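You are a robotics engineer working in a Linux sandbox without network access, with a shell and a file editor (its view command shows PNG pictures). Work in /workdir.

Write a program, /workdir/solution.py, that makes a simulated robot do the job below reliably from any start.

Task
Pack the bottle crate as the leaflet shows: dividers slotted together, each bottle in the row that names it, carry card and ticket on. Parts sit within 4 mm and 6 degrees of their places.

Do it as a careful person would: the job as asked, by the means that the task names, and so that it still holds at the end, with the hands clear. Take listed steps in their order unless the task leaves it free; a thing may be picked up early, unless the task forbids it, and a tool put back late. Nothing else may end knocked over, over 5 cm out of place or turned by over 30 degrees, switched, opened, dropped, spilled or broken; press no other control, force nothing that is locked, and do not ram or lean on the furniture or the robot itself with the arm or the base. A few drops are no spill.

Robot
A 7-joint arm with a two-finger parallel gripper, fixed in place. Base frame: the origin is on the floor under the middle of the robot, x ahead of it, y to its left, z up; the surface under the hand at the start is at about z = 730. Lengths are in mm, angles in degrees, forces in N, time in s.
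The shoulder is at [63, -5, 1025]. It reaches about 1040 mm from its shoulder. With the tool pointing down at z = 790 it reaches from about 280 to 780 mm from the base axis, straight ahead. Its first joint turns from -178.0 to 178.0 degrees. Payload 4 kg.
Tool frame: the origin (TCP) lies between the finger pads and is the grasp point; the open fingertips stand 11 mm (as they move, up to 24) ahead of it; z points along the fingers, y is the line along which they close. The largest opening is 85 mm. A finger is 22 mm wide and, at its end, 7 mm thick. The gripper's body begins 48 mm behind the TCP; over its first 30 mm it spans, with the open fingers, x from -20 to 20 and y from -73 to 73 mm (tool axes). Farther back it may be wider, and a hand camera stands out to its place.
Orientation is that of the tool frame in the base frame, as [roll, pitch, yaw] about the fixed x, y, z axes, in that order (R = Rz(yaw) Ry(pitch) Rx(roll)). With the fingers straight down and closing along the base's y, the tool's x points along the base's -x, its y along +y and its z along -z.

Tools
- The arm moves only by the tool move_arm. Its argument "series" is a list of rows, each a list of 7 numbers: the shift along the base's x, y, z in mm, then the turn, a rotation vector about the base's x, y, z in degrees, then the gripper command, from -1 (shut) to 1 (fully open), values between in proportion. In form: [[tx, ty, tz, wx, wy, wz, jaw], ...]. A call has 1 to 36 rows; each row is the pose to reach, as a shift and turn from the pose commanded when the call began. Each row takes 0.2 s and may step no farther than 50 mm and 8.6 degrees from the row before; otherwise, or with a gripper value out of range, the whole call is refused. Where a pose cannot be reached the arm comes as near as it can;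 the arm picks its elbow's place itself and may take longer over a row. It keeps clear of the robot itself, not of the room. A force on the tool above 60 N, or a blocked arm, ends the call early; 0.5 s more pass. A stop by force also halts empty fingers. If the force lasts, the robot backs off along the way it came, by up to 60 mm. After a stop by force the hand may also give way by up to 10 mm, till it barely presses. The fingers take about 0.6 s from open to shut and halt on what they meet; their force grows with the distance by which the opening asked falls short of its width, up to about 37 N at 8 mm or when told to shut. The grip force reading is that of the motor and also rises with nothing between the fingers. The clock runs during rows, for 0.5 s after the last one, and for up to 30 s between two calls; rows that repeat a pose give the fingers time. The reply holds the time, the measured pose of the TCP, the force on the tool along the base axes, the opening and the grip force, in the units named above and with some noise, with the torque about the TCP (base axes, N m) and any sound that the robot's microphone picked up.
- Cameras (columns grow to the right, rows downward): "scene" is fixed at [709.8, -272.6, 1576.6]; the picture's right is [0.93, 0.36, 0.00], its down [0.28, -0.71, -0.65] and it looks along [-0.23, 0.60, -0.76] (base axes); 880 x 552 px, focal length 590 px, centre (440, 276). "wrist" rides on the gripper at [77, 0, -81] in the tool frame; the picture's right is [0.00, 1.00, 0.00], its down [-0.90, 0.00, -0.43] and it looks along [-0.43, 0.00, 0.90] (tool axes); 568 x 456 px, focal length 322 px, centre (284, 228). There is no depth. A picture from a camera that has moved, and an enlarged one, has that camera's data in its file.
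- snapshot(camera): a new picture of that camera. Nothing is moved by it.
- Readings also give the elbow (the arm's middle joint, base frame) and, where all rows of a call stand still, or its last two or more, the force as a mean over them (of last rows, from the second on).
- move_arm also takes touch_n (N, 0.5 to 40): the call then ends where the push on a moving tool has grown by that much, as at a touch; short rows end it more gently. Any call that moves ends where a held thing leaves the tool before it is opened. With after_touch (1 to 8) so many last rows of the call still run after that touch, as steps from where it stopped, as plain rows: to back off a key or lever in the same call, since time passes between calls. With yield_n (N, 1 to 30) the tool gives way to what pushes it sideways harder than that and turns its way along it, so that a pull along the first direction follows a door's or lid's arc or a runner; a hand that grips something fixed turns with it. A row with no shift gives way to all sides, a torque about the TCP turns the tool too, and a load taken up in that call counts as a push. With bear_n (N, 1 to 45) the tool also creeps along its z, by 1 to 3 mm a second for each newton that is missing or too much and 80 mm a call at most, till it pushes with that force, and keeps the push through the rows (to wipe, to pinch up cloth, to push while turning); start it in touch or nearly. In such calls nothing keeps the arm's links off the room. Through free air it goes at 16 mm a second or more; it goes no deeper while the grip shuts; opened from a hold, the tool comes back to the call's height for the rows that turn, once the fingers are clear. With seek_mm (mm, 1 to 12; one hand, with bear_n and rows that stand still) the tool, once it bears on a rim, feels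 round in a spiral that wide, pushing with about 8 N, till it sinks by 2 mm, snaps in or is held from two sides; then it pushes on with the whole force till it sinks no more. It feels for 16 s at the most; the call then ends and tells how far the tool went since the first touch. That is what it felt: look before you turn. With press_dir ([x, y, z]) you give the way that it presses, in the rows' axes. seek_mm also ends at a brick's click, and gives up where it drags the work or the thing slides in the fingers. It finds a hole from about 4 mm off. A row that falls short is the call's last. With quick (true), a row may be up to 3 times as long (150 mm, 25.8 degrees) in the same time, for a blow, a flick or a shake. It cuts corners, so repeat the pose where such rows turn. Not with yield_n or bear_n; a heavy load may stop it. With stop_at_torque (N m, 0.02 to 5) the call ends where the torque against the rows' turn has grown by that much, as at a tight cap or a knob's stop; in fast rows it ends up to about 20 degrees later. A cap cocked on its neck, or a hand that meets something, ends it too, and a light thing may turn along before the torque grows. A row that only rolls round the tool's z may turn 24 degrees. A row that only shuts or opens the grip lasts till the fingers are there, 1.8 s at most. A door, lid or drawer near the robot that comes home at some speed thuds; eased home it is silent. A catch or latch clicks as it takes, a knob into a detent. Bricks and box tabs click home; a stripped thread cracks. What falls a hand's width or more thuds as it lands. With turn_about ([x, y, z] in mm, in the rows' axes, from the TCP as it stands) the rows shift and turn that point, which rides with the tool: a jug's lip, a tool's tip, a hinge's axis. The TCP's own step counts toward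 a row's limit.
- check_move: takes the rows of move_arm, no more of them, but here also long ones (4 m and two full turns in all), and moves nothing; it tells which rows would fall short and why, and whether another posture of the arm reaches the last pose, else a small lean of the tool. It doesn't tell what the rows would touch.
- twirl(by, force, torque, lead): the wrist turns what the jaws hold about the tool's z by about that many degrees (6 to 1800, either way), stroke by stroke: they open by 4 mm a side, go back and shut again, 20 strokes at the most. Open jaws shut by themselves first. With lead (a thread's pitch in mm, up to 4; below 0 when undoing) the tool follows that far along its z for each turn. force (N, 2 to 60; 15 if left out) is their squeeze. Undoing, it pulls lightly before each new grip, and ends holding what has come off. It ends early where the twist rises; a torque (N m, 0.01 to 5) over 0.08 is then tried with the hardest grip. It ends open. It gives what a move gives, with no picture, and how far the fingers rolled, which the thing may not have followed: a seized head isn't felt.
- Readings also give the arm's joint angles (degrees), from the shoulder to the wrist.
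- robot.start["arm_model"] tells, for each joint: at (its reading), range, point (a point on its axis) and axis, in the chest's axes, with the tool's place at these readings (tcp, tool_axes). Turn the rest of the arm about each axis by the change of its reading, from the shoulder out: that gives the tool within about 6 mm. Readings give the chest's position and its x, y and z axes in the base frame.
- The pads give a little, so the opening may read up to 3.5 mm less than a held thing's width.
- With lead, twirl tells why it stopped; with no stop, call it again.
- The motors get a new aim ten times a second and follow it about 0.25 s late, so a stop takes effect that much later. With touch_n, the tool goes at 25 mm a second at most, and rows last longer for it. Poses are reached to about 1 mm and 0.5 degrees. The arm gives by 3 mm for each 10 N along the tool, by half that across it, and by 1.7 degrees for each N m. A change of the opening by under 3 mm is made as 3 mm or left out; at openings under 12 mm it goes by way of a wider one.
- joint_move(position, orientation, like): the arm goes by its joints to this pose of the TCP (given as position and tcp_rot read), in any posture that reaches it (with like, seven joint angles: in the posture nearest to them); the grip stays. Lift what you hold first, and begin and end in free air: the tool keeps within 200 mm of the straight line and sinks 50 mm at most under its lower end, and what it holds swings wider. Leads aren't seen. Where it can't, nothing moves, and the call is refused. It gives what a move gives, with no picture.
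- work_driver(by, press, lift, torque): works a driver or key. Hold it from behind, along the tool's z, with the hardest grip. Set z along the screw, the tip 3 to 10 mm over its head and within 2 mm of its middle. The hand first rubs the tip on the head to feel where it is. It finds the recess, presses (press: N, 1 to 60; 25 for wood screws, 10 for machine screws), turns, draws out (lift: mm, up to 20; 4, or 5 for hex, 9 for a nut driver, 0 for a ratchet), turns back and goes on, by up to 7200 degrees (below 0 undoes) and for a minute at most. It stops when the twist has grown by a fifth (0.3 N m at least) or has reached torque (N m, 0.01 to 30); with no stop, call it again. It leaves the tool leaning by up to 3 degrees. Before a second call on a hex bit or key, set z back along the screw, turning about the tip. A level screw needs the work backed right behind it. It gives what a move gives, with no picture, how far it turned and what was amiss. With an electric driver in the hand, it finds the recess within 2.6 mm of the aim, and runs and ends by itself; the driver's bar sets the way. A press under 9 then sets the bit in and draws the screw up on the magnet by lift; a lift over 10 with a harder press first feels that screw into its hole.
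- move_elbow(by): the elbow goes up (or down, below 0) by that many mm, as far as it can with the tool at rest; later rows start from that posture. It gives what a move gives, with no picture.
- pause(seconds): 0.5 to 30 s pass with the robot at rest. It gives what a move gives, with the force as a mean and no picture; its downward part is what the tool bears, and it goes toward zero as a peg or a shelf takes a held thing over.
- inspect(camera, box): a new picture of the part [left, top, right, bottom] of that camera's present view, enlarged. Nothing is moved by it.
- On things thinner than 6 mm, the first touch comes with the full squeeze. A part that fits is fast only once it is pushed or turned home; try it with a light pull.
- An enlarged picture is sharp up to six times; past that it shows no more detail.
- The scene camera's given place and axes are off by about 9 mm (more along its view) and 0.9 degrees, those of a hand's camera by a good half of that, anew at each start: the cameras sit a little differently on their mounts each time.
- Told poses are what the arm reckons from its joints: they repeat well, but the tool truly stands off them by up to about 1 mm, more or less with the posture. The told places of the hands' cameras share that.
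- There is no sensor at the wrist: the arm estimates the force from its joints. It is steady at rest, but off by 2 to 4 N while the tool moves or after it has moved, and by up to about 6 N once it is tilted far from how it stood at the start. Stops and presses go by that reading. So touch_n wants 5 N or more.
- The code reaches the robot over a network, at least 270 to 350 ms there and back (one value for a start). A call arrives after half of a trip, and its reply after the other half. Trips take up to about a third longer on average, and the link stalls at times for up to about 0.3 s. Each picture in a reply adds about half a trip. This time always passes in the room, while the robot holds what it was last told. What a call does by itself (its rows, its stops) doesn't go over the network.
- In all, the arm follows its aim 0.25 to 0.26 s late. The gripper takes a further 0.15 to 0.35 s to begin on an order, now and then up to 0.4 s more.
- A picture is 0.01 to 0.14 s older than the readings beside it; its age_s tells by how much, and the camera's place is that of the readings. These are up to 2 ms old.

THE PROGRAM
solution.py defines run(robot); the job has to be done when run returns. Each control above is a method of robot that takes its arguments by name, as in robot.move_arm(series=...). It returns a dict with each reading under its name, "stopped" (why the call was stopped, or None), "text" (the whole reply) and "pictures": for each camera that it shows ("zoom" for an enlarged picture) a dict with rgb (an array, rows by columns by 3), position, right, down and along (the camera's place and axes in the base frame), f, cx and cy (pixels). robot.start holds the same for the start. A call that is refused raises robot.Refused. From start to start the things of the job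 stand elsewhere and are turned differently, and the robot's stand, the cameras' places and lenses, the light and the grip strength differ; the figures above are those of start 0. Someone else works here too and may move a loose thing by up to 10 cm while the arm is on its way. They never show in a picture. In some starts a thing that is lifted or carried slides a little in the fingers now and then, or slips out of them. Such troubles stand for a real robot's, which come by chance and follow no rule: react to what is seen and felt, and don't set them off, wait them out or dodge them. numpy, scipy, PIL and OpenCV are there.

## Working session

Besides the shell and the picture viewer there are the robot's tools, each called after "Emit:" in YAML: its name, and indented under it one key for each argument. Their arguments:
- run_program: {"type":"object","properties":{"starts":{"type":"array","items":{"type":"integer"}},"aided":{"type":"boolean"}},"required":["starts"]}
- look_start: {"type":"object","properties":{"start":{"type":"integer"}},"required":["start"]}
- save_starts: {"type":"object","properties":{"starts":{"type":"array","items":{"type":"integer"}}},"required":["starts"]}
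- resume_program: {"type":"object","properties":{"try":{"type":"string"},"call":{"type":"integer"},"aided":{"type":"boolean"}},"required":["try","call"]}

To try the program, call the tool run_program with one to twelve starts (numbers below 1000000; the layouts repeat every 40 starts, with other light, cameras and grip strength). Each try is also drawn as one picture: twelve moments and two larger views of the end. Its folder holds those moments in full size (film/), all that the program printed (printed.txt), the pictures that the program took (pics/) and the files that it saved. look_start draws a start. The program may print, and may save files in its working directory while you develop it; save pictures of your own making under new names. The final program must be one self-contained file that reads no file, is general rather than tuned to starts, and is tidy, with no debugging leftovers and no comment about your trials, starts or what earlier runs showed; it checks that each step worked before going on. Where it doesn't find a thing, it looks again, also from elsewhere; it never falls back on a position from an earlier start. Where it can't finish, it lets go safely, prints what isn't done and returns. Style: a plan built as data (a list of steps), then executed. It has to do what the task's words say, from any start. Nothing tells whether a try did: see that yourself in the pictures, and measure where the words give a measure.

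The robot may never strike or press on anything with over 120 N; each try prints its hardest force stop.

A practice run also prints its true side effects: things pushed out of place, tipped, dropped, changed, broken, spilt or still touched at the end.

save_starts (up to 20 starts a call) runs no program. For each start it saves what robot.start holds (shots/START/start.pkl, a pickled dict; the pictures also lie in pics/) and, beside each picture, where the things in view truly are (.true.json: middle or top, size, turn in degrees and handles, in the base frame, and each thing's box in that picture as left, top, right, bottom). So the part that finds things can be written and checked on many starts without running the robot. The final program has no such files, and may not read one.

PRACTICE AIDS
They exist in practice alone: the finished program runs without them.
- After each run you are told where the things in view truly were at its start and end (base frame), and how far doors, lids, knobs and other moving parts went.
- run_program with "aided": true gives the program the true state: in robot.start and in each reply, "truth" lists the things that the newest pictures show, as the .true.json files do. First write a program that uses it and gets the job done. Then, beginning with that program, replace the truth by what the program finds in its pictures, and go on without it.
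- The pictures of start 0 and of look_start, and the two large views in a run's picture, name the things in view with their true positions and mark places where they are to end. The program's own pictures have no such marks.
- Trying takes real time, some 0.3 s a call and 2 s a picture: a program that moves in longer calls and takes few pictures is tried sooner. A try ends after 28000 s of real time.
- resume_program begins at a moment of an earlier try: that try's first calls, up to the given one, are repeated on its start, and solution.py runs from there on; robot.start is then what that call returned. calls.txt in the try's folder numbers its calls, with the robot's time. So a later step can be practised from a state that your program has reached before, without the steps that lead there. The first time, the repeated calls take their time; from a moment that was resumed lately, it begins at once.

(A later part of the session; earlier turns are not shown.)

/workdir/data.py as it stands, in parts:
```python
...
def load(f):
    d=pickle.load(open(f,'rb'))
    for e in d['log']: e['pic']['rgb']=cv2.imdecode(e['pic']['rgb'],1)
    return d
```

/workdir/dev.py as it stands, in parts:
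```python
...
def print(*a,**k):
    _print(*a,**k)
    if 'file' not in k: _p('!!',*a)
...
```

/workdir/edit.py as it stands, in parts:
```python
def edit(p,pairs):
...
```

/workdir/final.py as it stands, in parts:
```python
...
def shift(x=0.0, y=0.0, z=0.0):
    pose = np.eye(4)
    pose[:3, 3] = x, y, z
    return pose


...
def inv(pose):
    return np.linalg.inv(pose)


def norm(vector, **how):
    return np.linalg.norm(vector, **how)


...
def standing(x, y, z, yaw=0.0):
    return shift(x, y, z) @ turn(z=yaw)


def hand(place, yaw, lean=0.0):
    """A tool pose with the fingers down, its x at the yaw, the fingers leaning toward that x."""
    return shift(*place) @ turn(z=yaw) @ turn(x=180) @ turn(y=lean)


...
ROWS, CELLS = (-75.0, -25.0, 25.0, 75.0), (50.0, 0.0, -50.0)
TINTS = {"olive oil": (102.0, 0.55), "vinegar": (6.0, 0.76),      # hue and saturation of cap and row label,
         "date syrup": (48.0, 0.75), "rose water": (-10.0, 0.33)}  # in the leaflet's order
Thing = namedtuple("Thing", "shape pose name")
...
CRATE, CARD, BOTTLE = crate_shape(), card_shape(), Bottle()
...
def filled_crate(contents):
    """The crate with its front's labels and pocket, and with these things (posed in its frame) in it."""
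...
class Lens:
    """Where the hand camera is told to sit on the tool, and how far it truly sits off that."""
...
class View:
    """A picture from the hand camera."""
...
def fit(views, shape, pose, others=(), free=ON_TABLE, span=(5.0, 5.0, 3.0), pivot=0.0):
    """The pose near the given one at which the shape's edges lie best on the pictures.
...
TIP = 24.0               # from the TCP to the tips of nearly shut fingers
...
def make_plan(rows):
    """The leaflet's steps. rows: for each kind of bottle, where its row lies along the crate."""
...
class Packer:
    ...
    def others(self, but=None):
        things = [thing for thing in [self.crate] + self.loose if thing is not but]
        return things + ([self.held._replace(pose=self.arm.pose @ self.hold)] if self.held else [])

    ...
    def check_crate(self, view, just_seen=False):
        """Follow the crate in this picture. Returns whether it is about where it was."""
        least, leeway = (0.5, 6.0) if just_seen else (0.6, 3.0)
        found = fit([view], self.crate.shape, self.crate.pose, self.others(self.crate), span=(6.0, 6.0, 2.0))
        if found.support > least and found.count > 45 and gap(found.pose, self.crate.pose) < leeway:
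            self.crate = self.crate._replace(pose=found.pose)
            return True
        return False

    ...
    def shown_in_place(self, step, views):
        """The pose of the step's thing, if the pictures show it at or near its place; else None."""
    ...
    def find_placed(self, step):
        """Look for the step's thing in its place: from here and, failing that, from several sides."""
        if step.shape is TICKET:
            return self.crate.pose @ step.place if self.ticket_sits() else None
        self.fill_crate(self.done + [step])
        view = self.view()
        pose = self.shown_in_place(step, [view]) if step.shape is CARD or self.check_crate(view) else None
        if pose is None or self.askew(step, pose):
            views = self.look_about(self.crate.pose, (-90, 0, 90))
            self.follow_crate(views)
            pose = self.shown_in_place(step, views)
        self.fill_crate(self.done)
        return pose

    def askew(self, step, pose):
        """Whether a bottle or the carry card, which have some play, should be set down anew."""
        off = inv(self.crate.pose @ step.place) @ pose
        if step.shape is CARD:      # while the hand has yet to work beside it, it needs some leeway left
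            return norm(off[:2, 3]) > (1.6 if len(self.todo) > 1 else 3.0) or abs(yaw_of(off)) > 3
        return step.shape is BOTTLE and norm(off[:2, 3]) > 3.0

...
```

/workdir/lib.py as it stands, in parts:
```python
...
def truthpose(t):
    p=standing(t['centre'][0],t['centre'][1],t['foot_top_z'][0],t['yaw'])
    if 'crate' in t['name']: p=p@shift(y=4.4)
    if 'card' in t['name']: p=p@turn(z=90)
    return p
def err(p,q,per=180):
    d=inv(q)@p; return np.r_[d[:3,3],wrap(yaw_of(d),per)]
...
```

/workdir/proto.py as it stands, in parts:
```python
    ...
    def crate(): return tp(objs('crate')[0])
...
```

View /workdir/o.png

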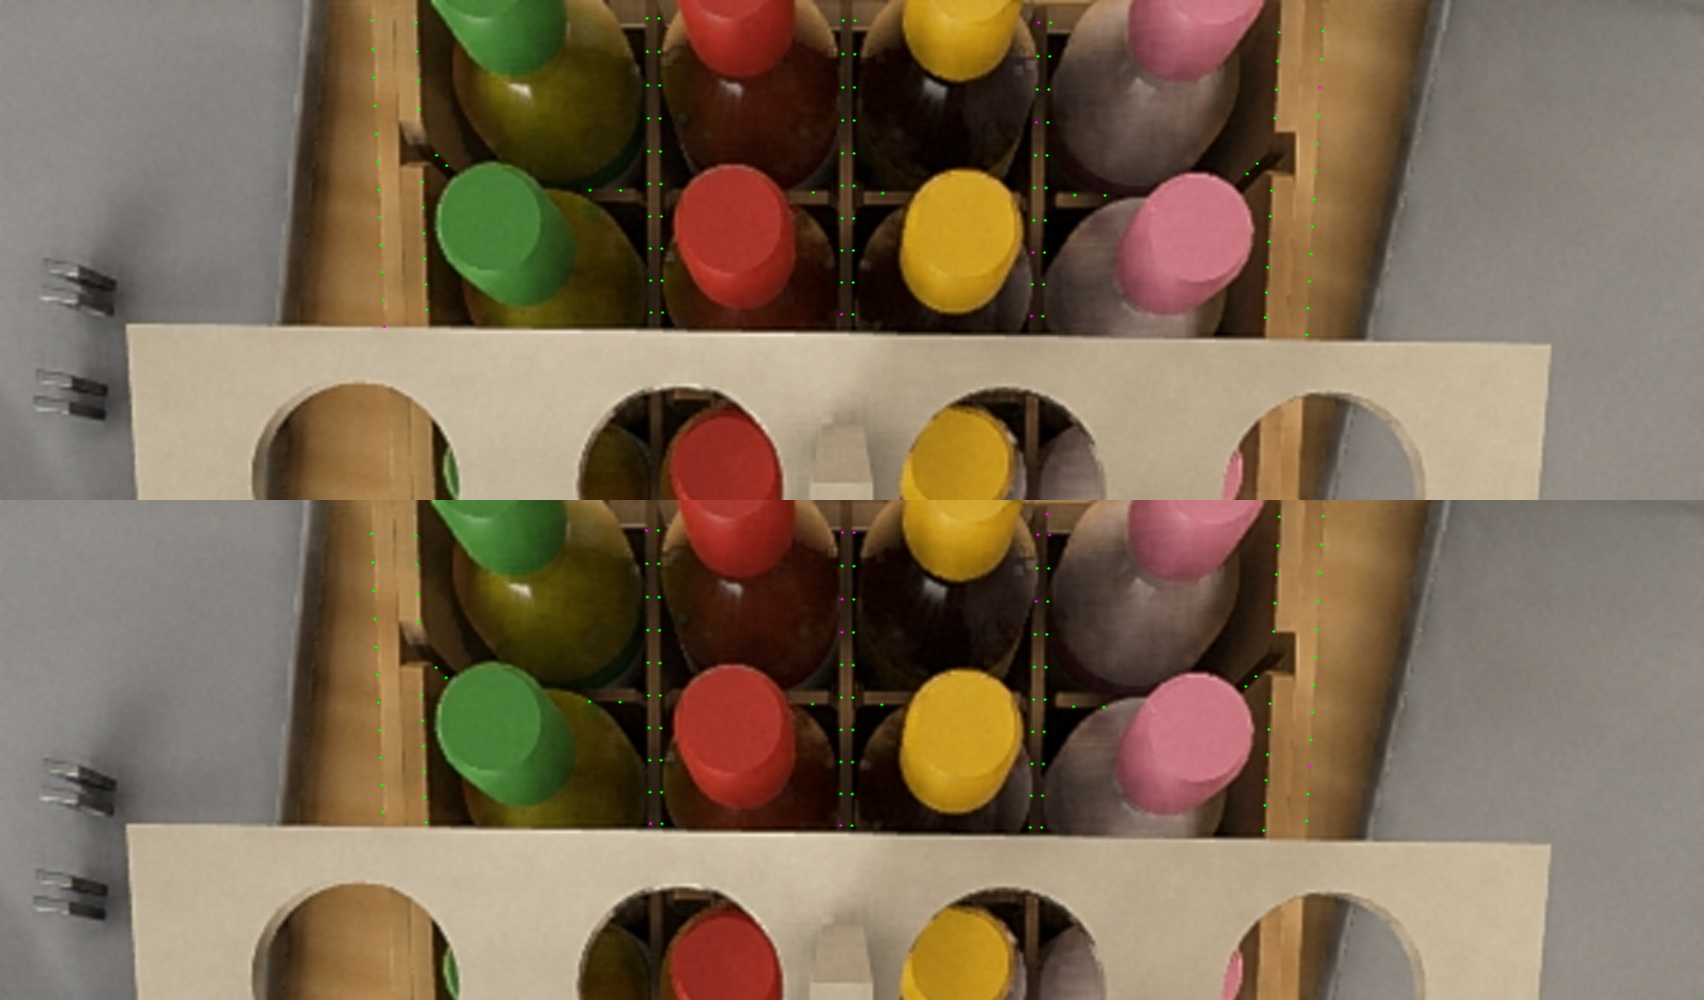

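```bash
cd /workdir; sed -n 560,675p solution.py; sed -n 784,832p solution.py; sed -n 911,921p solution.py; cat edit.py mk.sh; grep -n "def check_crate" -r src
```

```text
class Edges:
    """The steps in colour that one picture shows across a shape's edges, near where these are expected."""

    STEP = 0.5      # pixels between samples

    def __init__(self, view, shape, pose, others, reach):
        self.view = view
        edges = shape.seen_from(apply(inv(pose), view.eye))
        points, along = apply(pose, edges[:, :3]), edges[:, 3:] @ pose[:3, :3].T
        pixels = view.project(points)
        tangent = view.project(points + along) - pixels
        depth = np.maximum(apply(inv(view.pose), points)[:, 2], 1.0)
        keep = view.shows(points, others) & (norm(tangent, axis=1) > 0.12 * view.f / depth)
        self.local, self.points, self.pixels = edges[keep, :3], points[keep], pixels[keep]
        self.scale = view.f / depth[keep]
        tangent = tangent[keep] / norm(tangent[keep], axis=1, keepdims=True)
        self.normal = tangent[:, ::-1] * [1, -1]
        self.count = int(keep.sum())
        if not self.count:
            return
        half = int(min(reach * self.scale.max() + 3, 70) / self.STEP)
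        self.offsets = np.arange(-half, half + 1) * self.STEP
        across = self.pixels[:, None] + self.normal[:, None] * self.offsets[None, :, None]
        strips = [view.sample(view.tones, across + k * tangent[:, None]) for k in (-1.5, 0, 1.5)]
        slope = norm(np.gradient(sum(strips) / 3, self.STEP, axis=1), axis=2)
        crooked = norm(strips[2] - strips[0], axis=2) / 3
        peak = np.zeros(slope.shape, bool)
        peak[:, 1:-1] = (slope[:, 1:-1] > slope[:, :-2]) & (slope[:, 1:-1] >= slope[:, 2:])
        clear = np.maximum(slope - 0.7 * crooked - 0.006, 0)
        strength = peak * clear / (clear + 0.025) * np.sqrt(slope / (maximum_filter(slope, (1, 13)) + 1e-6))
        best = np.argsort(-strength, axis=1)[:, :8]
        rows = np.arange(self.count)[:, None]
        a, b, c = (slope[rows, np.clip(best + k, 0, 2 * half)] for k in (-1, 0, 1))
        self.found = self.offsets[best] + self.STEP * np.clip(0.5 * (a - c) / np.minimum(a - 2 * b + c, -1e-9), -1, 1)
        self.strength = strength[rows, best]

    def slopes(self, frame):
        """Pixels that each point moves across its edge, for each part of a twist of the shape in that frame."""
        camera = self.view.pose
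        local = apply(inv(camera), self.points)
        push = np.column_stack([self.normal, -(self.normal * local[:, :2]).sum(1) / local[:, 2]]) * self.scale[:, None]
        push = push @ camera[:3, :3].T @ frame[:3, :3]
        return np.hstack([push, np.radians(np.cross(apply(inv(frame), self.points), push))])

    def nearest(self, moved, blur):
        """For points moved by so many pixels: the offset of the likeliest step, and how well it fits."""
        merit = self.strength * np.exp(-0.5 * ((self.found - moved[:, None]) / blur[:, None]) ** 2)
        rows, best = np.arange(self.count), merit.argmax(1)
        return self.found[rows, best], merit[rows, best]

    def blur(self, mm):
        return np.hypot(0.7, mm * self.scale)

    def merit(self, moves, mm):
        """The summed fit for many sets of moves (one set a row)."""
        spread = (self.found[:, None] - self.offsets[None, :, None]) / self.blur(mm)[:, None, None]
        table = (self.strength[:, None] * np.exp(-0.5 * spread ** 2)).max(2).astype(np.float32)
        index = np.clip(np.rint((moves - self.offsets[0]) / self.STEP).astype(np.int32), 0, len(self.offsets) - 1)
        return table[np.arange(self.count), index].sum(1)


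def gather(views, shape, pose, others, reach):
    return [edges for edges in (Edges(view, shape, pose, others, reach) for view in views) if edges.count]


def fit(views, shape, pose, others=(), free=ON_TABLE, span=(5.0, 5.0, 3.0), pivot=0.0):
    """The pose near the given one at which the shape's edges lie best on the pictures.

    The first three free parts of a twist, which turns about the point at the pivot's height,
    are searched over the span; then all are refined.
    """
    free, about = list(free), shift(z=pivot)
    sizes = np.r_[span, np.ones(len(free) - len(span))]
    arm_length = max(*shape.extent, shape.height)

    def moved(amounts):
        six = np.zeros(6)
        six[free[:len(amounts)]] = amounts
        return pose @ about @ twist(six) @ inv(about)

    reaches = [size * (1 if part < 3 else np.radians(arm_length)) for part, size in zip(free[:3], sizes)]
    sets = gather(views, shape, pose, others, norm(reaches))
    if sum(edges.count for edges in sets) < 12:
        return Fit(pose, 0.0, 0.0, 0)
    pitch = max(0.7, np.prod(reaches) ** (1 / len(reaches)) / 10)
    grid = np.array(list(itertools.product(*[np.linspace(-size, size, 2 * int(np.ceil(reach / pitch)) + 1)
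                                             for size, reach in zip(sizes, reaches)])), np.float32)
    merit = sum(edges.merit(grid @ edges.slopes(pose @ about)[:, free[:3]].T.astype(np.float32), 0.6 * pitch)
                for edges in sets)
    pose = moved(grid[np.argmax(merit - 0.3 * ((grid / sizes[:grid.shape[1]]) ** 2).sum(1))])

    for mm in (0.8, 0.4, 0.25):
        sets = gather(views, shape, pose, others, 2.5)
        if sum(edges.count for edges in sets) < 12:
            return Fit(pose, 0.0, 0.0, 0)
        slopes = [edges.slopes(pose @ about)[:, free] for edges in sets]
        amounts, merit = refine(sets, slopes, sizes, mm)
        pose = moved(amounts)
    along = np.concatenate([edges.local[:, 0] for edges in sets]) / shape.extent[0]
    ends = [np.mean(merit[end] > 0.2) for end in (along < -0.55, along > 0.55) if end.sum() > 15]
    return Fit(pose, float(np.mean(merit > 0.2)), min(ends, default=1.0), len(merit))


def refine(sets, slopes, sizes, mm):
    """Weighted least squares that draws the points onto their likeliest steps."""
    amounts, stacked = np.zeros(len(sizes)), np.vstack(slopes)
    blur = np.concatenate([edges.blur(mm) for edges in sets])
    for _ in range(6):
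        pairs = [edges.nearest(slope @ amounts, edges.blur(mm)) for edges, slope in zip(sets, slopes)]
        wanted, merit = (np.concatenate(column) for column in zip(*pairs))
        weighted = stacked.T * merit / blur ** 2
        amounts = np.linalg.solve(weighted @ stacked + np.diag(1 / np.square(sizes)), weighted @ wanted)
    return amounts, merit



def merit_of(found):
    return (2 * found.support + found.ends) / 3


def fit_standing(views, thing, others, reach=6.0):
    """The fit of a thing that stands upright near its given pose."""
    if thing.shape is BOTTLE:
        return fit(views, BOTTLE, thing.pose, others, (0, 1), (reach, reach))
    return fit(views, thing.shape, thing.pose, others, span=(reach, reach, 40 * reach / thing.shape.extent.max()))


def fit_perched(views, divider, others):
    """The fit of a divider that has fallen back near its upright pose and rides on a clip with one end."""
    rise = 0.6 * CLIP
    slope = np.degrees(rise / divider.shape.extent[0])
    poses = [divider.pose @ shift(z=rise) @ turn(y=side * slope) for side in (-1, 1)]
    fits = [fit_standing(views, divider._replace(pose=pose), others, 12.0) for pose in poses]
    pose = max(fits, key=merit_of).pose
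    return fit(views, divider.shape, pose, others, (2, 4, 0, 1, 5), (3.0, 2.0, 2.0), divider.shape.height)


def fit_at_rest(views, thing, others, reach=6.0):
    """The fit of a loose thing near its given pose. A divider may stand in its clips or be perched on them."""
    if thing.shape not in DIVIDERS:
        return fit_standing(views, thing, others, reach)
    divider = thing._replace(pose=standing(*thing.pose[:2, 3], TRAY, yaw_of(thing.pose)))
    found = fit_standing(views, divider, others, reach)
    if found.support < 0.85 and (found.support > 0.4 or tilt_of(thing.pose) > 3):
        perched = fit_perched(views, divider, others)
        if merit_of(perched) > max(0.7, merit_of(found) + 0.1):
            return perched
    return found


def best_of(views, shape, guesses, count, others, least):
    """Up to count things of this shape, fitted from the guesses, that are well supported and stand apart."""
    guesses = [Thing(shape, pose, shape.name) for pose in guesses]
    free = [guess for guess in guesses if not any(overlap(guess, other) for other in others)]
    fits = [fit_at_rest(views, guess, others) for guess in free]
    fits = [found for found in fits if found.support >= least and found.ends >= 0.6 * least]
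    most = max([found.count for found in fits] + [1])
    chosen = []
    for found in sorted(fits, key=lambda found: -merit_of(found) * min(1, 1.6 * found.count / most)):
        thing = Thing(shape, found.pose, shape.name)
        if not any(overlap(thing, other) for other in [*others, *chosen]):
            chosen.append(thing)
    return chosen[:count]


def find_again(views, thing):
    """The pose of the crate or the carry card, which may have been moved a little; None if it isn't seen."""
    yaws = yaw_of(thing.pose) + np.arange(-60, 61, 2)
    guesses = search(views, thing.shape, thing.pose[2, 3], thing.pose[:3, 3], 150, yaws, 12)
    found = best_of(views, thing.shape, [thing.pose] + guesses, 1, [], 0.75 if thing.shape is CARD else 0.52)
    return found[0].pose if found else None


def find_card(views, middle, others):
def edit(p,pairs):
    s=open(p).read()
    for a,b in pairs:
        if isinstance(a,tuple):
            i=s.index(a[0]); j=s.index(a[1],i) if a[1] else len(s); s=s[:i]+b+s[j:]
        else:
            assert s.count(a)==1,(p,a,s.count(a)); s=s.replace(a,b)
    open(p,'w').write(s)
cd /workdir; cat src/[a-y]_*.py > final.py; if [ "$1" = final ]; then cp final.py solution.py; else cat final.py dev.py > solution.py; fi; python -m py_compile solution.py && wc -l solution.py
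src/f_job.py:207:    def check_crate(self, view, just_seen=False):
```

```bash
cd /workdir; cat dev.py data.py; python - <<'E'
import pickle
d=pickle.load(open('/workdir/runs/053_start200/data.pkl','rb')); print(d.keys()); print(d['log'][40].keys()); print([e['tag'] for e in d['log']][-40:])
E
```

```text
# ==== development logging ====
import pickle, time, traceback
_LOG=[]; _L=open('log.txt','w'); _S={'truth':[], 'tag':'start','calls':0,'t':0}
def _p(*x): print(f"[{_S['calls']} {_S['t']:.0f}s]",*[np.round(a,1) if isinstance(a,np.ndarray) else a for a in x],file=_L,flush=True)
np.set_printoptions(suppress=True,linewidth=200)
def _tp(t):
    p=standing(t['centre'][0],t['centre'][1],t['foot_top_z'][0],t['yaw'])
    if 'crate' in t['name']: p=p@shift(y=4.4)
    if 'card' in t['name']: p=p@turn(z=90)
    return p
def _err(name,pose):
    c=[t for t in _S['truth'] if name in t['name']]
    if not c: return ''
    t=min(c,key=lambda t:gap(_tp(t),pose)); d=inv(pose)@_tp(t)
    return f"truth{np.round(d[:3,3],1)} yaw {wrap(yaw_of(d),180):.1f} tilt {t['tilt']}" if gap(_tp(t),pose)<40 else ''
_DROPS={}; _NDROPS=0; _POOL=list(range(19))
def _maybe_drop(r,k):
    p=_S['packer']; i=len(p.done)
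    if i not in _DROPS or not p.held or p.lowest(p.arm.aim)<TRAY+15: return
    rows=k['series']
    if _DROPS[i]>=len(rows): _DROPS[i]-=len(rows); return
    j=_DROPS.pop(i); jaw=p.arm.jaw_for(p.arm.width+7)
    rows=[row[:6]+[jaw if m>=j-2 else row[6]] for m,row in enumerate(rows[:j+2])]
    r.move_arm(series=rows+rows[-1:]*3); out=r.move_arm(series=[[0]*6+[-1]]*4)
    out['stopped']=f'TEST DROP at {np.round(out["position"]).tolist()} crate frame {apply(inv(p.crate.pose),out["position"]).round().tolist()}'; return out
class _Robot:
    def __init__(s,r): s.r=r; s.start=r.start; s.Refused=r.Refused; _S['truth']=r.start.get('truth',[]); s.last=r.start
    def __getattr__(s,n):
        def call(**k):
            out=_maybe_drop(s.r,k) if n=='move_arm' and _DROPS else None
            out=out or getattr(s.r,n)(**k); _S['calls']+=1
            if 't' in out: _S['t']=out['t']
            if 'truth' in out and out.get('pictures'): _S['truth']=out['truth']
            if 'position' in out and n!='check_move':
                s.last=out
                if out['stopped']: _p('   stop:',out['stopped'][:90],np.array(out['wrist_force']),out['width'])
                if 'short' in out['text'] or 'reach' in out['text']: _p('   TEXT',out['text'][-420:].replace(chr(10),' '))
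                if 'sound' in out['text'] or 'thud' in out['text']: _p('   SOUND',out['text'][-150:])
                _S['elbow']=min(_S.get('elbow',9999),out['elbow'][2])
            for p in out.get('pictures',{}).values():
                _LOG.append(dict(tag=_S['tag'],call=_S['calls'],pic={**p,'rgb':cv2.imencode('.png',p['rgb'])[1]},width=s.last['width'],truth=out.get('truth')))
            return out
        return call
def _wrap(owner,name,show):
    f=owner[name] if isinstance(owner,dict) else getattr(owner,name)
    def g(*a,**k):
        old=_S['tag']; _S['tag']=old+'/'+name
        try:
            out=f(*a,**k); show(out,*a); return out
        finally: _S['tag']=old
    owner.__setitem__(name,g) if isinstance(owner,dict) else setattr(owner,name,g)
_G=globals()
def _fit(out,views,shape,pose,*a):
    if _S['tag'].replace('/fit_standing','').split('/')[-2] in('take','check_crate','check_hold','shown_in_place','stand_up'):
        d=inv(pose)@out.pose; _p('  ',_S['tag'].split('/')[-2],shape.name,f'sup {out.support:.2f} e {out.ends:.2f} n {out.count} d',d[:3,3],rotvec(d),_err(shape.name if shape is not BOTTLE else 'small',out.pose))
_wrap(_G,'fit',_fit)
_wrap(_G,'best_rival',lambda out,*a:_p('   rival',round(out,2)))
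_wrap(_G,'blue_share',lambda out,*a:_p('   blue',round(out,2)) if 'ticket_sits' in _S['tag'] else None)
_wrap(_G,'calibrate',lambda out,lens,v,t:_p('calib',len(t),lens.error[:3,3],rotvec(lens.error).round(2).tolist(),_err('crate',out[0])))
_wrap(_G,'match_tints',lambda out,t,k:_p('tints',' '.join(f'{dict(out).get(i,"?")[:4]}:{h:.0f}/{s:.2f}' for i,(h,s) in enumerate(t))))
_wrap(Packer,'take_stock',lambda out,s,v,st:_p('stock',' '.join(f'{t.name[:5]}({t.pose[0,3]:.0f},{t.pose[1,3]:.0f})'+(f'[z{t.pose[2,3]:.0f} tilt {tilt_of(t.pose):.0f}]' if tilt_of(t.pose)>0.01 else '') for t in [s.crate]+s.loose)))
_wrap(Packer,'choose',lambda out,s,t,st:_p(st.name,'lean',round(float(180-tilt_of(out[1]))),'strain',round(s.arm.strain(out[0].pose@out[1],s.crate.pose@out[2]@out[1])),'joints',s.arm.joints.round()))
_wrap(Packer,'choose_righting',lambda out,s,b,k:_p('righting',apply(b.pose,[0,0,58]),round(tilt_of(b.pose)),out and (round(180-tilt_of(out[1])),out[2].width)))
_wrap(Arm,'can_follow',lambda out,s,p:_p('   can follow',out,p[-1][:3,3],round(yaw_of(p[-1])),round(s.stretch(p[-1]))))
_wrap(Packer,'pick_up',lambda out,s,*a:_p('   picked',s.arm.joints.round(),s.arm.width))
_wrap(Packer,'let_go',lambda out,s,*a:_p('   let go',s.arm.joints.round()))
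_wrap(Arm,'feel',lambda out,s,*a:_p('   feel short',round(out,1),np.array(s.robot.last['wrist_force']),s.width))
for _n in ('take','check_crate','check_hold','find_placed','shown_in_place','ticket_sits','line_up','post_ticket','survey','look_about','read_labels','press_home','stand_up','set_down'): _wrap(Packer,_n,lambda *a:None)
_run=run; _print=print
def print(*a,**k):
    _print(*a,**k)
    if 'file' not in k: _p('!!',*a)
def run(robot):
    t0=time.process_time(); packers=[]
    init=Packer.__init__
    def keep(s,r):
        init(s,r); packers.append(s); _S['packer']=s
        g=np.random.default_rng(int(r.start['pictures']['wrist']['rgb'].sum()))
        for i in g.choice(_POOL,_NDROPS,replace=False): _DROPS[int(i)]=int(g.integers(1,24))
    Packer.__init__=keep
    try: _run(_Robot(robot))
    finally:
        _p('end cpu',round(time.process_time()-t0),'lowest elbow',_S.get('elbow'))
        pickle.dump(dict(log=_LOG,truth=robot.start.get('truth'),mount=packers[0].lens.mount,error=packers[0].lens.error,crate=packers[0].crate and packers[0].crate.pose,start={k:v for k,v in robot.start.items() if k!='pictures'}),open('data.pkl','wb'))
import pickle,glob,cv2,numpy as np
def loadall():
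    out={}
    for f in sorted(glob.glob('runs/00[78]_start*/data.pkl')):
        d=pickle.load(open(f,'rb'))
        for e in d['log']: e['pic']['rgb']=cv2.imdecode(e['pic']['rgb'],1)
        out[int(f.split('start')[1].split('/')[0])]=d
    return out
def sheet(ims,cols,name,sc=1):
    ims=[cv2.resize(np.ascontiguousarray(i[:,:,::-1]),None,fx=sc,fy=sc,interpolation=cv2.INTER_AREA if sc<1 else cv2.INTER_CUBIC) for i in ims]
    H=max(i.shape[0] for i in ims); W=max(i.shape[1] for i in ims)
    ims=[np.pad(i,((0,H-i.shape[0]),(0,W-i.shape[1]),(0,0))) for i in ims]
    while len(ims)%cols: ims.append(ims[0]*0)
    cv2.imwrite(name,np.vstack([np.hstack(ims[i:i+cols]) for i in range(0,len(ims),cols)]))
def load(f):
    d=pickle.load(open(f,'rb'))
    for e in d['log']: e['pic']['rgb']=cv2.imdecode(e['pic']['rgb'],1)
    return d
dict_keys(['log', 'truth', 'mount', 'error', 'crate', 'start'])
dict_keys(['tag', 'call', 'pic', 'width', 'truth'])
['start/take', 'start/line_up', 'start/find_placed', 'start/take', 'start/take', 'start/line_up', 'start/find_placed', 'start/take', 'start/take', 'start/line_up', 'start/find_placed', 'start/take', 'start/take', 'start/line_up', 'start/find_placed', 'start/take', 'start/take', 'start/line_up', 'start/find_placed', 'start/take', 'start/take', 'start/line_up', 'start/find_placed', 'start/take', 'start/take', 'start/line_up', 'start/find_placed', 'start/take', 'start/take', 'start/take', 'start/post_ticket/line_up', 'start/post_ticket', 'start/post_ticket', 'start/post_ticket/ticket_sits', 'start/find_placed/ticket_sits', 'start/find_placed', 'start/find_placed/look_about', 'start/find_placed/look_about', 'start/find_placed/look_about', 'start/find_placed']
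```

```bash
cd /workdir; cat > offl3.py <<'E'
import sys
from lib import *
plan=make_plan(dict(zip(TINTS,ROWS)))
def both(v,sh,pose,oth):
    near,far=(fit([v],sh,pose,oth,span=s) for s in ((1.2,1.2,0.5),(6.,6.,2.)))
    return far,(far if far.support>near.support+0.03 else near)
rng=np.random.default_rng(0)
for r in sorted(sum([glob.glob(f'runs/{a}*') for a in sys.argv[1:]],[])):
    d=load(r+'/data.pkl'); lens=Lens(d['mount']); lens.error=d['error']; L=d['log']
    it=[i for i,e in enumerate(L) if e['tag']=='start/post_ticket/line_up'][0]
    ic=[i for i,e in enumerate(L[:it]) if e['tag']=='start/line_up'][-1]
    mk=lambda i:View(L[i]['pic'],lens,L[i]['width'])
    ip=[i for i,e in enumerate(L[:ic]) if e['tag']=='start/find_placed'][-1]
    tr=truthpose([t for t in L[ic]['truth'] if 'crate' in t['name']][0])
    ref=fit([mk(ip)],filled_crate(plan[:-2]),tr,span=(2,2,1)).pose
    v=mk(ic)
    best=max((fit([v],CARD,v.tool@inv(hand((0,0,CARD.height-30),0,l)@shift(z=-TIP)),free=(0,2,4),span=(4,4,3)) for l in range(-10,36,5)),key=merit_of)
    s=r[5:]+f' ref{err(ref,tr)[:2].round(1)}'
    for name,v,sh,oth in [('card',v,filled_crate(plan[:-2]),[Thing(CARD,best.pose,'')])]+[(f't{k}',mk(it+k),filled_crate(plan[:-1]),[]) for k in range(3)]:
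        E=np.array([[err(f.pose,ref)[:2] for f in both(v,sh,ref@standing(*rng.uniform(-.8,.8,2),0,rng.uniform(-.2,.2)),oth)] for _ in range(6)])
        s+=f' | {name} '+' '.join(f'{norm(E[:,k],axis=1).max():.1f}' for k in (0,1))
    print(s,flush=True)
E
(python offl3.py 051 054 > a.txt &  python offl3.py 052 053 > b.txt; wait); cat a.txt b.txt
```

```text
051_start240 ref[-0.1  0.6] | card 0.5 0.5 | t0 0.8 0.8 | t1 1.5 1.4 | t2 0.7 0.7
051_start241 ref[0.4 1.5] | card 0.5 0.5 | t0 1.1 1.1 | t1 2.1 2.0 | t2 0.8 0.8
051_start242 ref[-0.4  0.3] | card 0.0 0.0 | t0 0.9 0.9 | t1 7.2 1.5 | t2 1.8 1.8
051_start245 ref[-0.   1.2] | card 0.5 0.5 | t0 0.7 0.8 | t1 1.4 1.3 | t2 1.1 1.1
051_start248 ref[-0.7 -0.8] | card 0.7 0.7 | t0 1.4 1.4 | t1 1.0 1.1 | t2 0.7 0.7
051_start249 ref[-0.8  0.2] | card 3.7 3.7 | t0 0.2 1.3 | t1 0.8 0.8 | t2 1.2 0.1
051_start250 ref[-0.4  0.5] | card 0.4 0.4 | t0 0.4 1.1 | t1 0.6 1.4 | t2 0.8 0.8
051_start254 ref[-0.7 -0. ] | card 0.6 0.6 | t0 2.0 1.9 | t1 1.0 1.0 | t2 0.7 0.7
051_start255 ref[ 0.4 -0.1] | card 0.2 0.2 | t0 2.2 2.2 | t1 2.2 2.2 | t2 0.5 0.5
051_start256 ref[-0.2 -0. ] | card 2.4 0.6 | t0 1.7 1.7 | t1 1.6 1.7 | t2 1.9 0.5
051_start257 ref[-0.4 -1. ] | card 0.1 0.1 | t0 1.6 1.6 | t1 2.2 2.2 | t2 2.5 0.4
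051_start283 ref[ 0.2 -1.6] | card 0.3 0.3 | t0 1.1 1.1 | t1 1.0 1.0 | t2 0.2 0.2
054_start410 ref[-2.3 -0.5] | card 1.1 1.1 | t0 2.0 2.0 | t1 1.9 1.9 | t2 1.9 1.9
054_start414 ref[-0.5 -0.1] | card 0.5 0.5 | t0 1.8 1.8 | t1 0.7 0.7 | t2 0.4 0.4
052_start323 ref[0.1 0.8] | card 0.4 0.4 | t0 1.1 1.1 | t1 1.6 1.6 | t2 0.8 0.4
052_start324 ref[0.  0.2] | card 0.3 0.3 | t0 1.6 1.6 | t1 0.8 0.8 | t2 0.7 0.7
052_start326 ref[-0.7  0.5] | card 0.7 0.7 | t0 2.0 1.9 | t1 1.4 1.4 | t2 0.5 0.6
052_start327 ref[ 0.2 -0.8] | card 0.1 0.1 | t0 1.2 1.2 | t1 0.9 0.9 | t2 0.7 0.7
052_start329 ref[-0.4 -0.3] | card 0.5 0.5 | t0 0.3 0.3 | t1 0.9 0.9 | t2 0.4 0.4
052_start331 ref[-0.9  0.7] | card 0.5 0.5 | t0 0.9 0.9 | t1 0.8 0.8 | t2 0.8 0.8
052_start333 ref[-0.3 -0.8] | card 1.0 1.0 | t0 1.5 1.5 | t1 1.6 1.6 | t2 0.2 0.2
052_start337 ref[-1.5 -0.8] | card 0.5 0.5 | t0 1.5 1.5 | t1 1.6 1.6 | t2 1.0 1.0
053_start200 ref[ 0.3 -0.1] | card 0.9 0.9 | t0 0.9 0.9 | t1 0.6 0.6 | t2 0.3 0.3
053_start323 ref[-0.4  1. ] | card 0.3 0.3 | t0 1.6 1.6 | t1 1.2 1.1 | t2 0.4 0.4
053_start331 ref[-0.5  0.6] | card 0.2 0.2 | t0 0.6 0.6 | t1 0.7 0.7 | t2 0.4 0.4
053_start361 ref[-0.8 -2.3] | card 1.0 1.2 | t0 1.5 1.5 | t1 2.2 2.1 | t2 1.7 1.7
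053_start365 ref[-0.5  0.4] | card 0.4 0.4 | t0 0.4 0.4 | t1 1.2 1.1 | t2 0.5 0.5
053_start372 ref[-1.2  0.1] | card 0.7 0.7 | t0 1.9 1.9 | t1 2.4 2.3 | t2 1.4 1.4
053_start378 ref[-1.3 -1. ] | card 1.0 1.0 | t0 2.2 2.2 | t1 2.3 2.3 | t2 1.8 0.9
053_start379 ref[-0.6  0. ] | card 0.0 0.0 | t0 0.5 0.5 | t1 1.0 1.0 | t2 0.3 0.3
```

```bash
cd /workdir; cat > offl4.py <<'E'
import sys,pickle
from lib import *
plan=make_plan(dict(zip(TINTS,ROWS)))
rng=np.random.default_rng(1); R=[]
for r in sorted(sum([glob.glob(f'runs/{a}*') for a in sys.argv[2:]],[])):
    d=load(r+'/data.pkl'); lens=Lens(d['mount']); lens.error=d['error']; L=d['log']
    it=[i for i,e in enumerate(L) if e['tag']=='start/post_ticket/line_up'][0]
    ic=[i for i,e in enumerate(L[:it]) if e['tag']=='start/line_up'][-1]
    mk=lambda i:View(L[i]['pic'],lens,L[i]['width'])
    fp=[i for i,e in enumerate(L[:ic]) if e['tag']=='start/find_placed']; ip=fp[-1]
    tr=truthpose([t for t in L[ic]['truth'] if 'crate' in t['name']][0])
    ref=fit([mk(ip)],filled_crate(plan[:-2]),tr,span=(2,2,1)).pose
    v=mk(ic)
    best=max((fit([v],CARD,v.tool@inv(hand((0,0,CARD.height-30),0,l)@shift(z=-TIP)),free=(0,2,4),span=(4,4,3)) for l in range(-10,36,5)),key=merit_of)
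    fr=[i for i,e in enumerate(L) if e['tag']=='start/find_placed/ticket_sits'][-1]
    cases=[('card',v,filled_crate(plan[:-2]),[Thing(CARD,best.pose,'')]),('t1',mk(it+1),filled_crate(plan[:-1]),[]),('t2',mk(it+2),filled_crate(plan[:-1]),[]),('front',mk(fr),filled_crate(plan[:-1]),[]),('b12',mk(ip),filled_crate(plan[:-2]),[])]
    if len(fp)==17: cases+=[('b4',mk(fp[8]),filled_crate(plan[:9]),[]),('S1',mk(fp[2]),filled_crate(plan[:3]),[])]
    for name,v,sh,oth in cases:
        for size in (.7,.7,.7,2.5,3.5,5):
            a=rng.uniform(0,6.3); pose=ref@standing(size*np.cos(a),size*np.sin(a),0,rng.uniform(-.2,.2))
            F=[fit([v],sh,pose,oth,span=s) for s in ((1.2,1.2,0.5),(6.,6.,2.))]
            R.append((r,name,size,[(f.support,*err(f.pose,ref)[:2]) for f in F]))
pickle.dump(R,open(sys.argv[1],'wb'))
E
(python offl4.py a.pk 051 054 &  python offl4.py b.pk 052 053; wait); python - <<'E'
import pickle,numpy as np
R=pickle.load(open('/workdir/a.pk','rb'))+pickle.load(open('/workdir/b.pk','rb'))
for name in ('card','t1','t2','front','b12','b4','S1'):
  for big in (0,1):
    A=np.array([x[3] for x in R if x[1]==name and (x[2]>1)==big]); s=f'{name:6s}{"moved" if big else "still"} n={len(A)}'
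    for m in (-9,0,0.03,0.06,0.1):
        pick=np.where((A[:,1,0]>A[:,0,0]+m)[:,None],A[:,1],A[:,0]); e=np.hypot(pick[:,1],pick[:,2]); s+=f' | m{m}: bad {((e>2.4)&(pick[:,0]>.5)).sum()} mean {e.mean():.2f}'
    print(s)
print([np.round(x[3],2).tolist() for x in R if x[1]=='card' and '249' in x[0]])
A=np.array([x[3][1] for x in R if x[1]=='front' and x[2]<1]); print('front bias',A.mean(0),A.std(0))
E
```

```text
card  still n=90 | m-9: bad 4 mean 0.60 | m0: bad 1 mean 0.53 | m0.03: bad 1 mean 0.53 | m0.06: bad 0 mean 0.49 | m0.1: bad 0 mean 0.49
card  moved n=90 | m-9: bad 4 mean 0.71 | m0: bad 7 mean 0.81 | m0.03: bad 8 mean 0.85 | m0.06: bad 10 mean 0.91 | m0.1: bad 14 mean 1.06
t1    still n=90 | m-9: bad 1 mean 1.34 | m0: bad 0 mean 1.12 | m0.03: bad 0 mean 1.08 | m0.06: bad 0 mean 1.07 | m0.1: bad 0 mean 1.06
t1    moved n=90 | m-9: bad 7 mean 1.57 | m0: bad 7 mean 1.48 | m0.03: bad 7 mean 1.47 | m0.06: bad 8 mean 1.48 | m0.1: bad 11 mean 1.54
t2    still n=90 | m-9: bad 1 mean 0.79 | m0: bad 1 mean 0.72 | m0.03: bad 1 mean 0.72 | m0.06: bad 1 mean 0.72 | m0.1: bad 1 mean 0.72
t2    moved n=90 | m-9: bad 3 mean 0.80 | m0: bad 3 mean 0.79 | m0.03: bad 5 mean 0.85 | m0.06: bad 6 mean 0.90 | m0.1: bad 11 mean 1.12
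front still n=90 | m-9: bad 0 mean 0.86 | m0: bad 0 mean 0.87 | m0.03: bad 0 mean 0.87 | m0.06: bad 0 mean 0.85 | m0.1: bad 0 mean 0.83
front moved n=90 | m-9: bad 0 mean 0.85 | m0: bad 0 mean 0.86 | m0.03: bad 1 mean 0.87 | m0.06: bad 1 mean 0.88 | m0.1: bad 1 mean 0.89
b12   still n=90 | m-9: bad 0 mean 0.01 | m0: bad 0 mean 0.01 | m0.03: bad 0 mean 0.01 | m0.06: bad 0 mean 0.01 | m0.1: bad 0 mean 0.01
b12   moved n=90 | m-9: bad 0 mean 0.00 | m0: bad 0 mean 0.00 | m0.03: bad 0 mean 0.00 | m0.06: bad 0 mean 0.00 | m0.1: bad 0 mean 0.05
b4    still n=72 | m-9: bad 0 mean 0.49 | m0: bad 0 mean 0.49 | m0.03: bad 0 mean 0.49 | m0.06: bad 0 mean 0.49 | m0.1: bad 0 mean 0.49
b4    moved n=72 | m-9: bad 0 mean 0.49 | m0: bad 0 mean 0.49 | m0.03: bad 0 mean 0.49 | m0.06: bad 0 mean 0.49 | m0.1: bad 1 mean 0.53
S1    still n=72 | m-9: bad 0 mean 0.44 | m0: bad 0 mean 0.44 | m0.03: bad 0 mean 0.44 | m0.06: bad 0 mean 0.44 | m0.1: bad 0 mean 0.44
S1    moved n=72 | m-9: bad 0 mean 0.44 | m0: bad 0 mean 0.44 | m0.03: bad 0 mean 0.44 | m0.06: bad 0 mean 0.44 | m0.1: bad 0 mean 0.44
[[[0.91, 0.58, -0.04], [0.9, 0.58, -0.05]], [[0.9, 0.58, -0.04], [0.9, 0.58, -0.04]], [[0.9, 0.57, -0.05], [0.95, 0.67, -3.66]], [[0.95, 0.67, -3.66], [0.9, 0.58, -0.05]], [[0.95, 0.65, -3.66], [0.9, 0.58, -0.05]], [[0.53, -2.94, 2.85], [0.9, 0.58, -0.05]]]
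front bias [0.86147266 0.23707773 0.58686157] [0.07000203 0.54359875 0.49490479]
```

```bash
cd /workdir; cp solution.py solution_v056.py; python - <<'E'
from edit import edit
edit('src/f_job.py',[
('''        least, leeway = (0.5, 6.0) if just_seen else (0.6, 3.0)
        found = fit([view], self.crate.shape, self.crate.pose, self.others(self.crate), span=(6.0, 6.0, 2.0))
''','''        least, leeway, doubt = (0.5, 6.0, 0.0) if just_seen else (0.6, 3.0, 0.06)
        near, wide = (fit([view], self.crate.shape, self.crate.pose, self.others(self.crate), span=span)
                      for span in ((1.2, 1.2, 0.5), (6.0, 6.0, 2.0)))
        found = wide if wide.support > near.support + doubt else near      # a divider's two sides look alike
'''),
('''        view = self.view()
        pose = self.shown_in_place(step, [view]) if step.shape is CARD or self.check_crate(view) else None
''','''        pose = None
        if step.shape is not CARD:      # under the card, the crate shows well only from the front
            view = self.view()
            pose = self.shown_in_place(step, [view]) if self.check_crate(view) else None
'''),
('(1.6 if len(self.todo) > 1 else 3.0)','(2.3 if len(self.todo) > 1 else 3.2)'),
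])
E
sh mk.sh; diff final.py solution_v056.py
```

```text
1792 solution.py
1257,1260c1257,1258
<         least, leeway, doubt = (0.5, 6.0, 0.0) if just_seen else (0.6, 3.0, 0.06)
<         near, wide = (fit([view], self.crate.shape, self.crate.pose, self.others(self.crate), span=span)
<                       for span in ((1.2, 1.2, 0.5), (6.0, 6.0, 2.0)))
<         found = wide if wide.support > near.support + doubt else near      # a divider's two sides look alike
---
>         least, leeway = (0.5, 6.0) if just_seen else (0.6, 3.0)
>         found = fit([view], self.crate.shape, self.crate.pose, self.others(self.crate), span=(6.0, 6.0, 2.0))
1615,1618c1613,1614
<         pose = None
<         if step.shape is not CARD:      # under the card, the crate shows well only from the front
<             view = self.view()
<             pose = self.shown_in_place(step, [view]) if self.check_crate(view) else None
---
>         view = self.view()
>         pose = self.shown_in_place(step, [view]) if step.shape is CARD or self.check_crate(view) else None
1630c1626
<             return norm(off[:2, 3]) > (2.3 if len(self.todo) > 1 else 3.2) or abs(yaw_of(off)) > 3
---
>             return norm(off[:2, 3]) > (1.6 if len(self.todo) > 1 else 3.0) or abs(yaw_of(off)) > 3
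```

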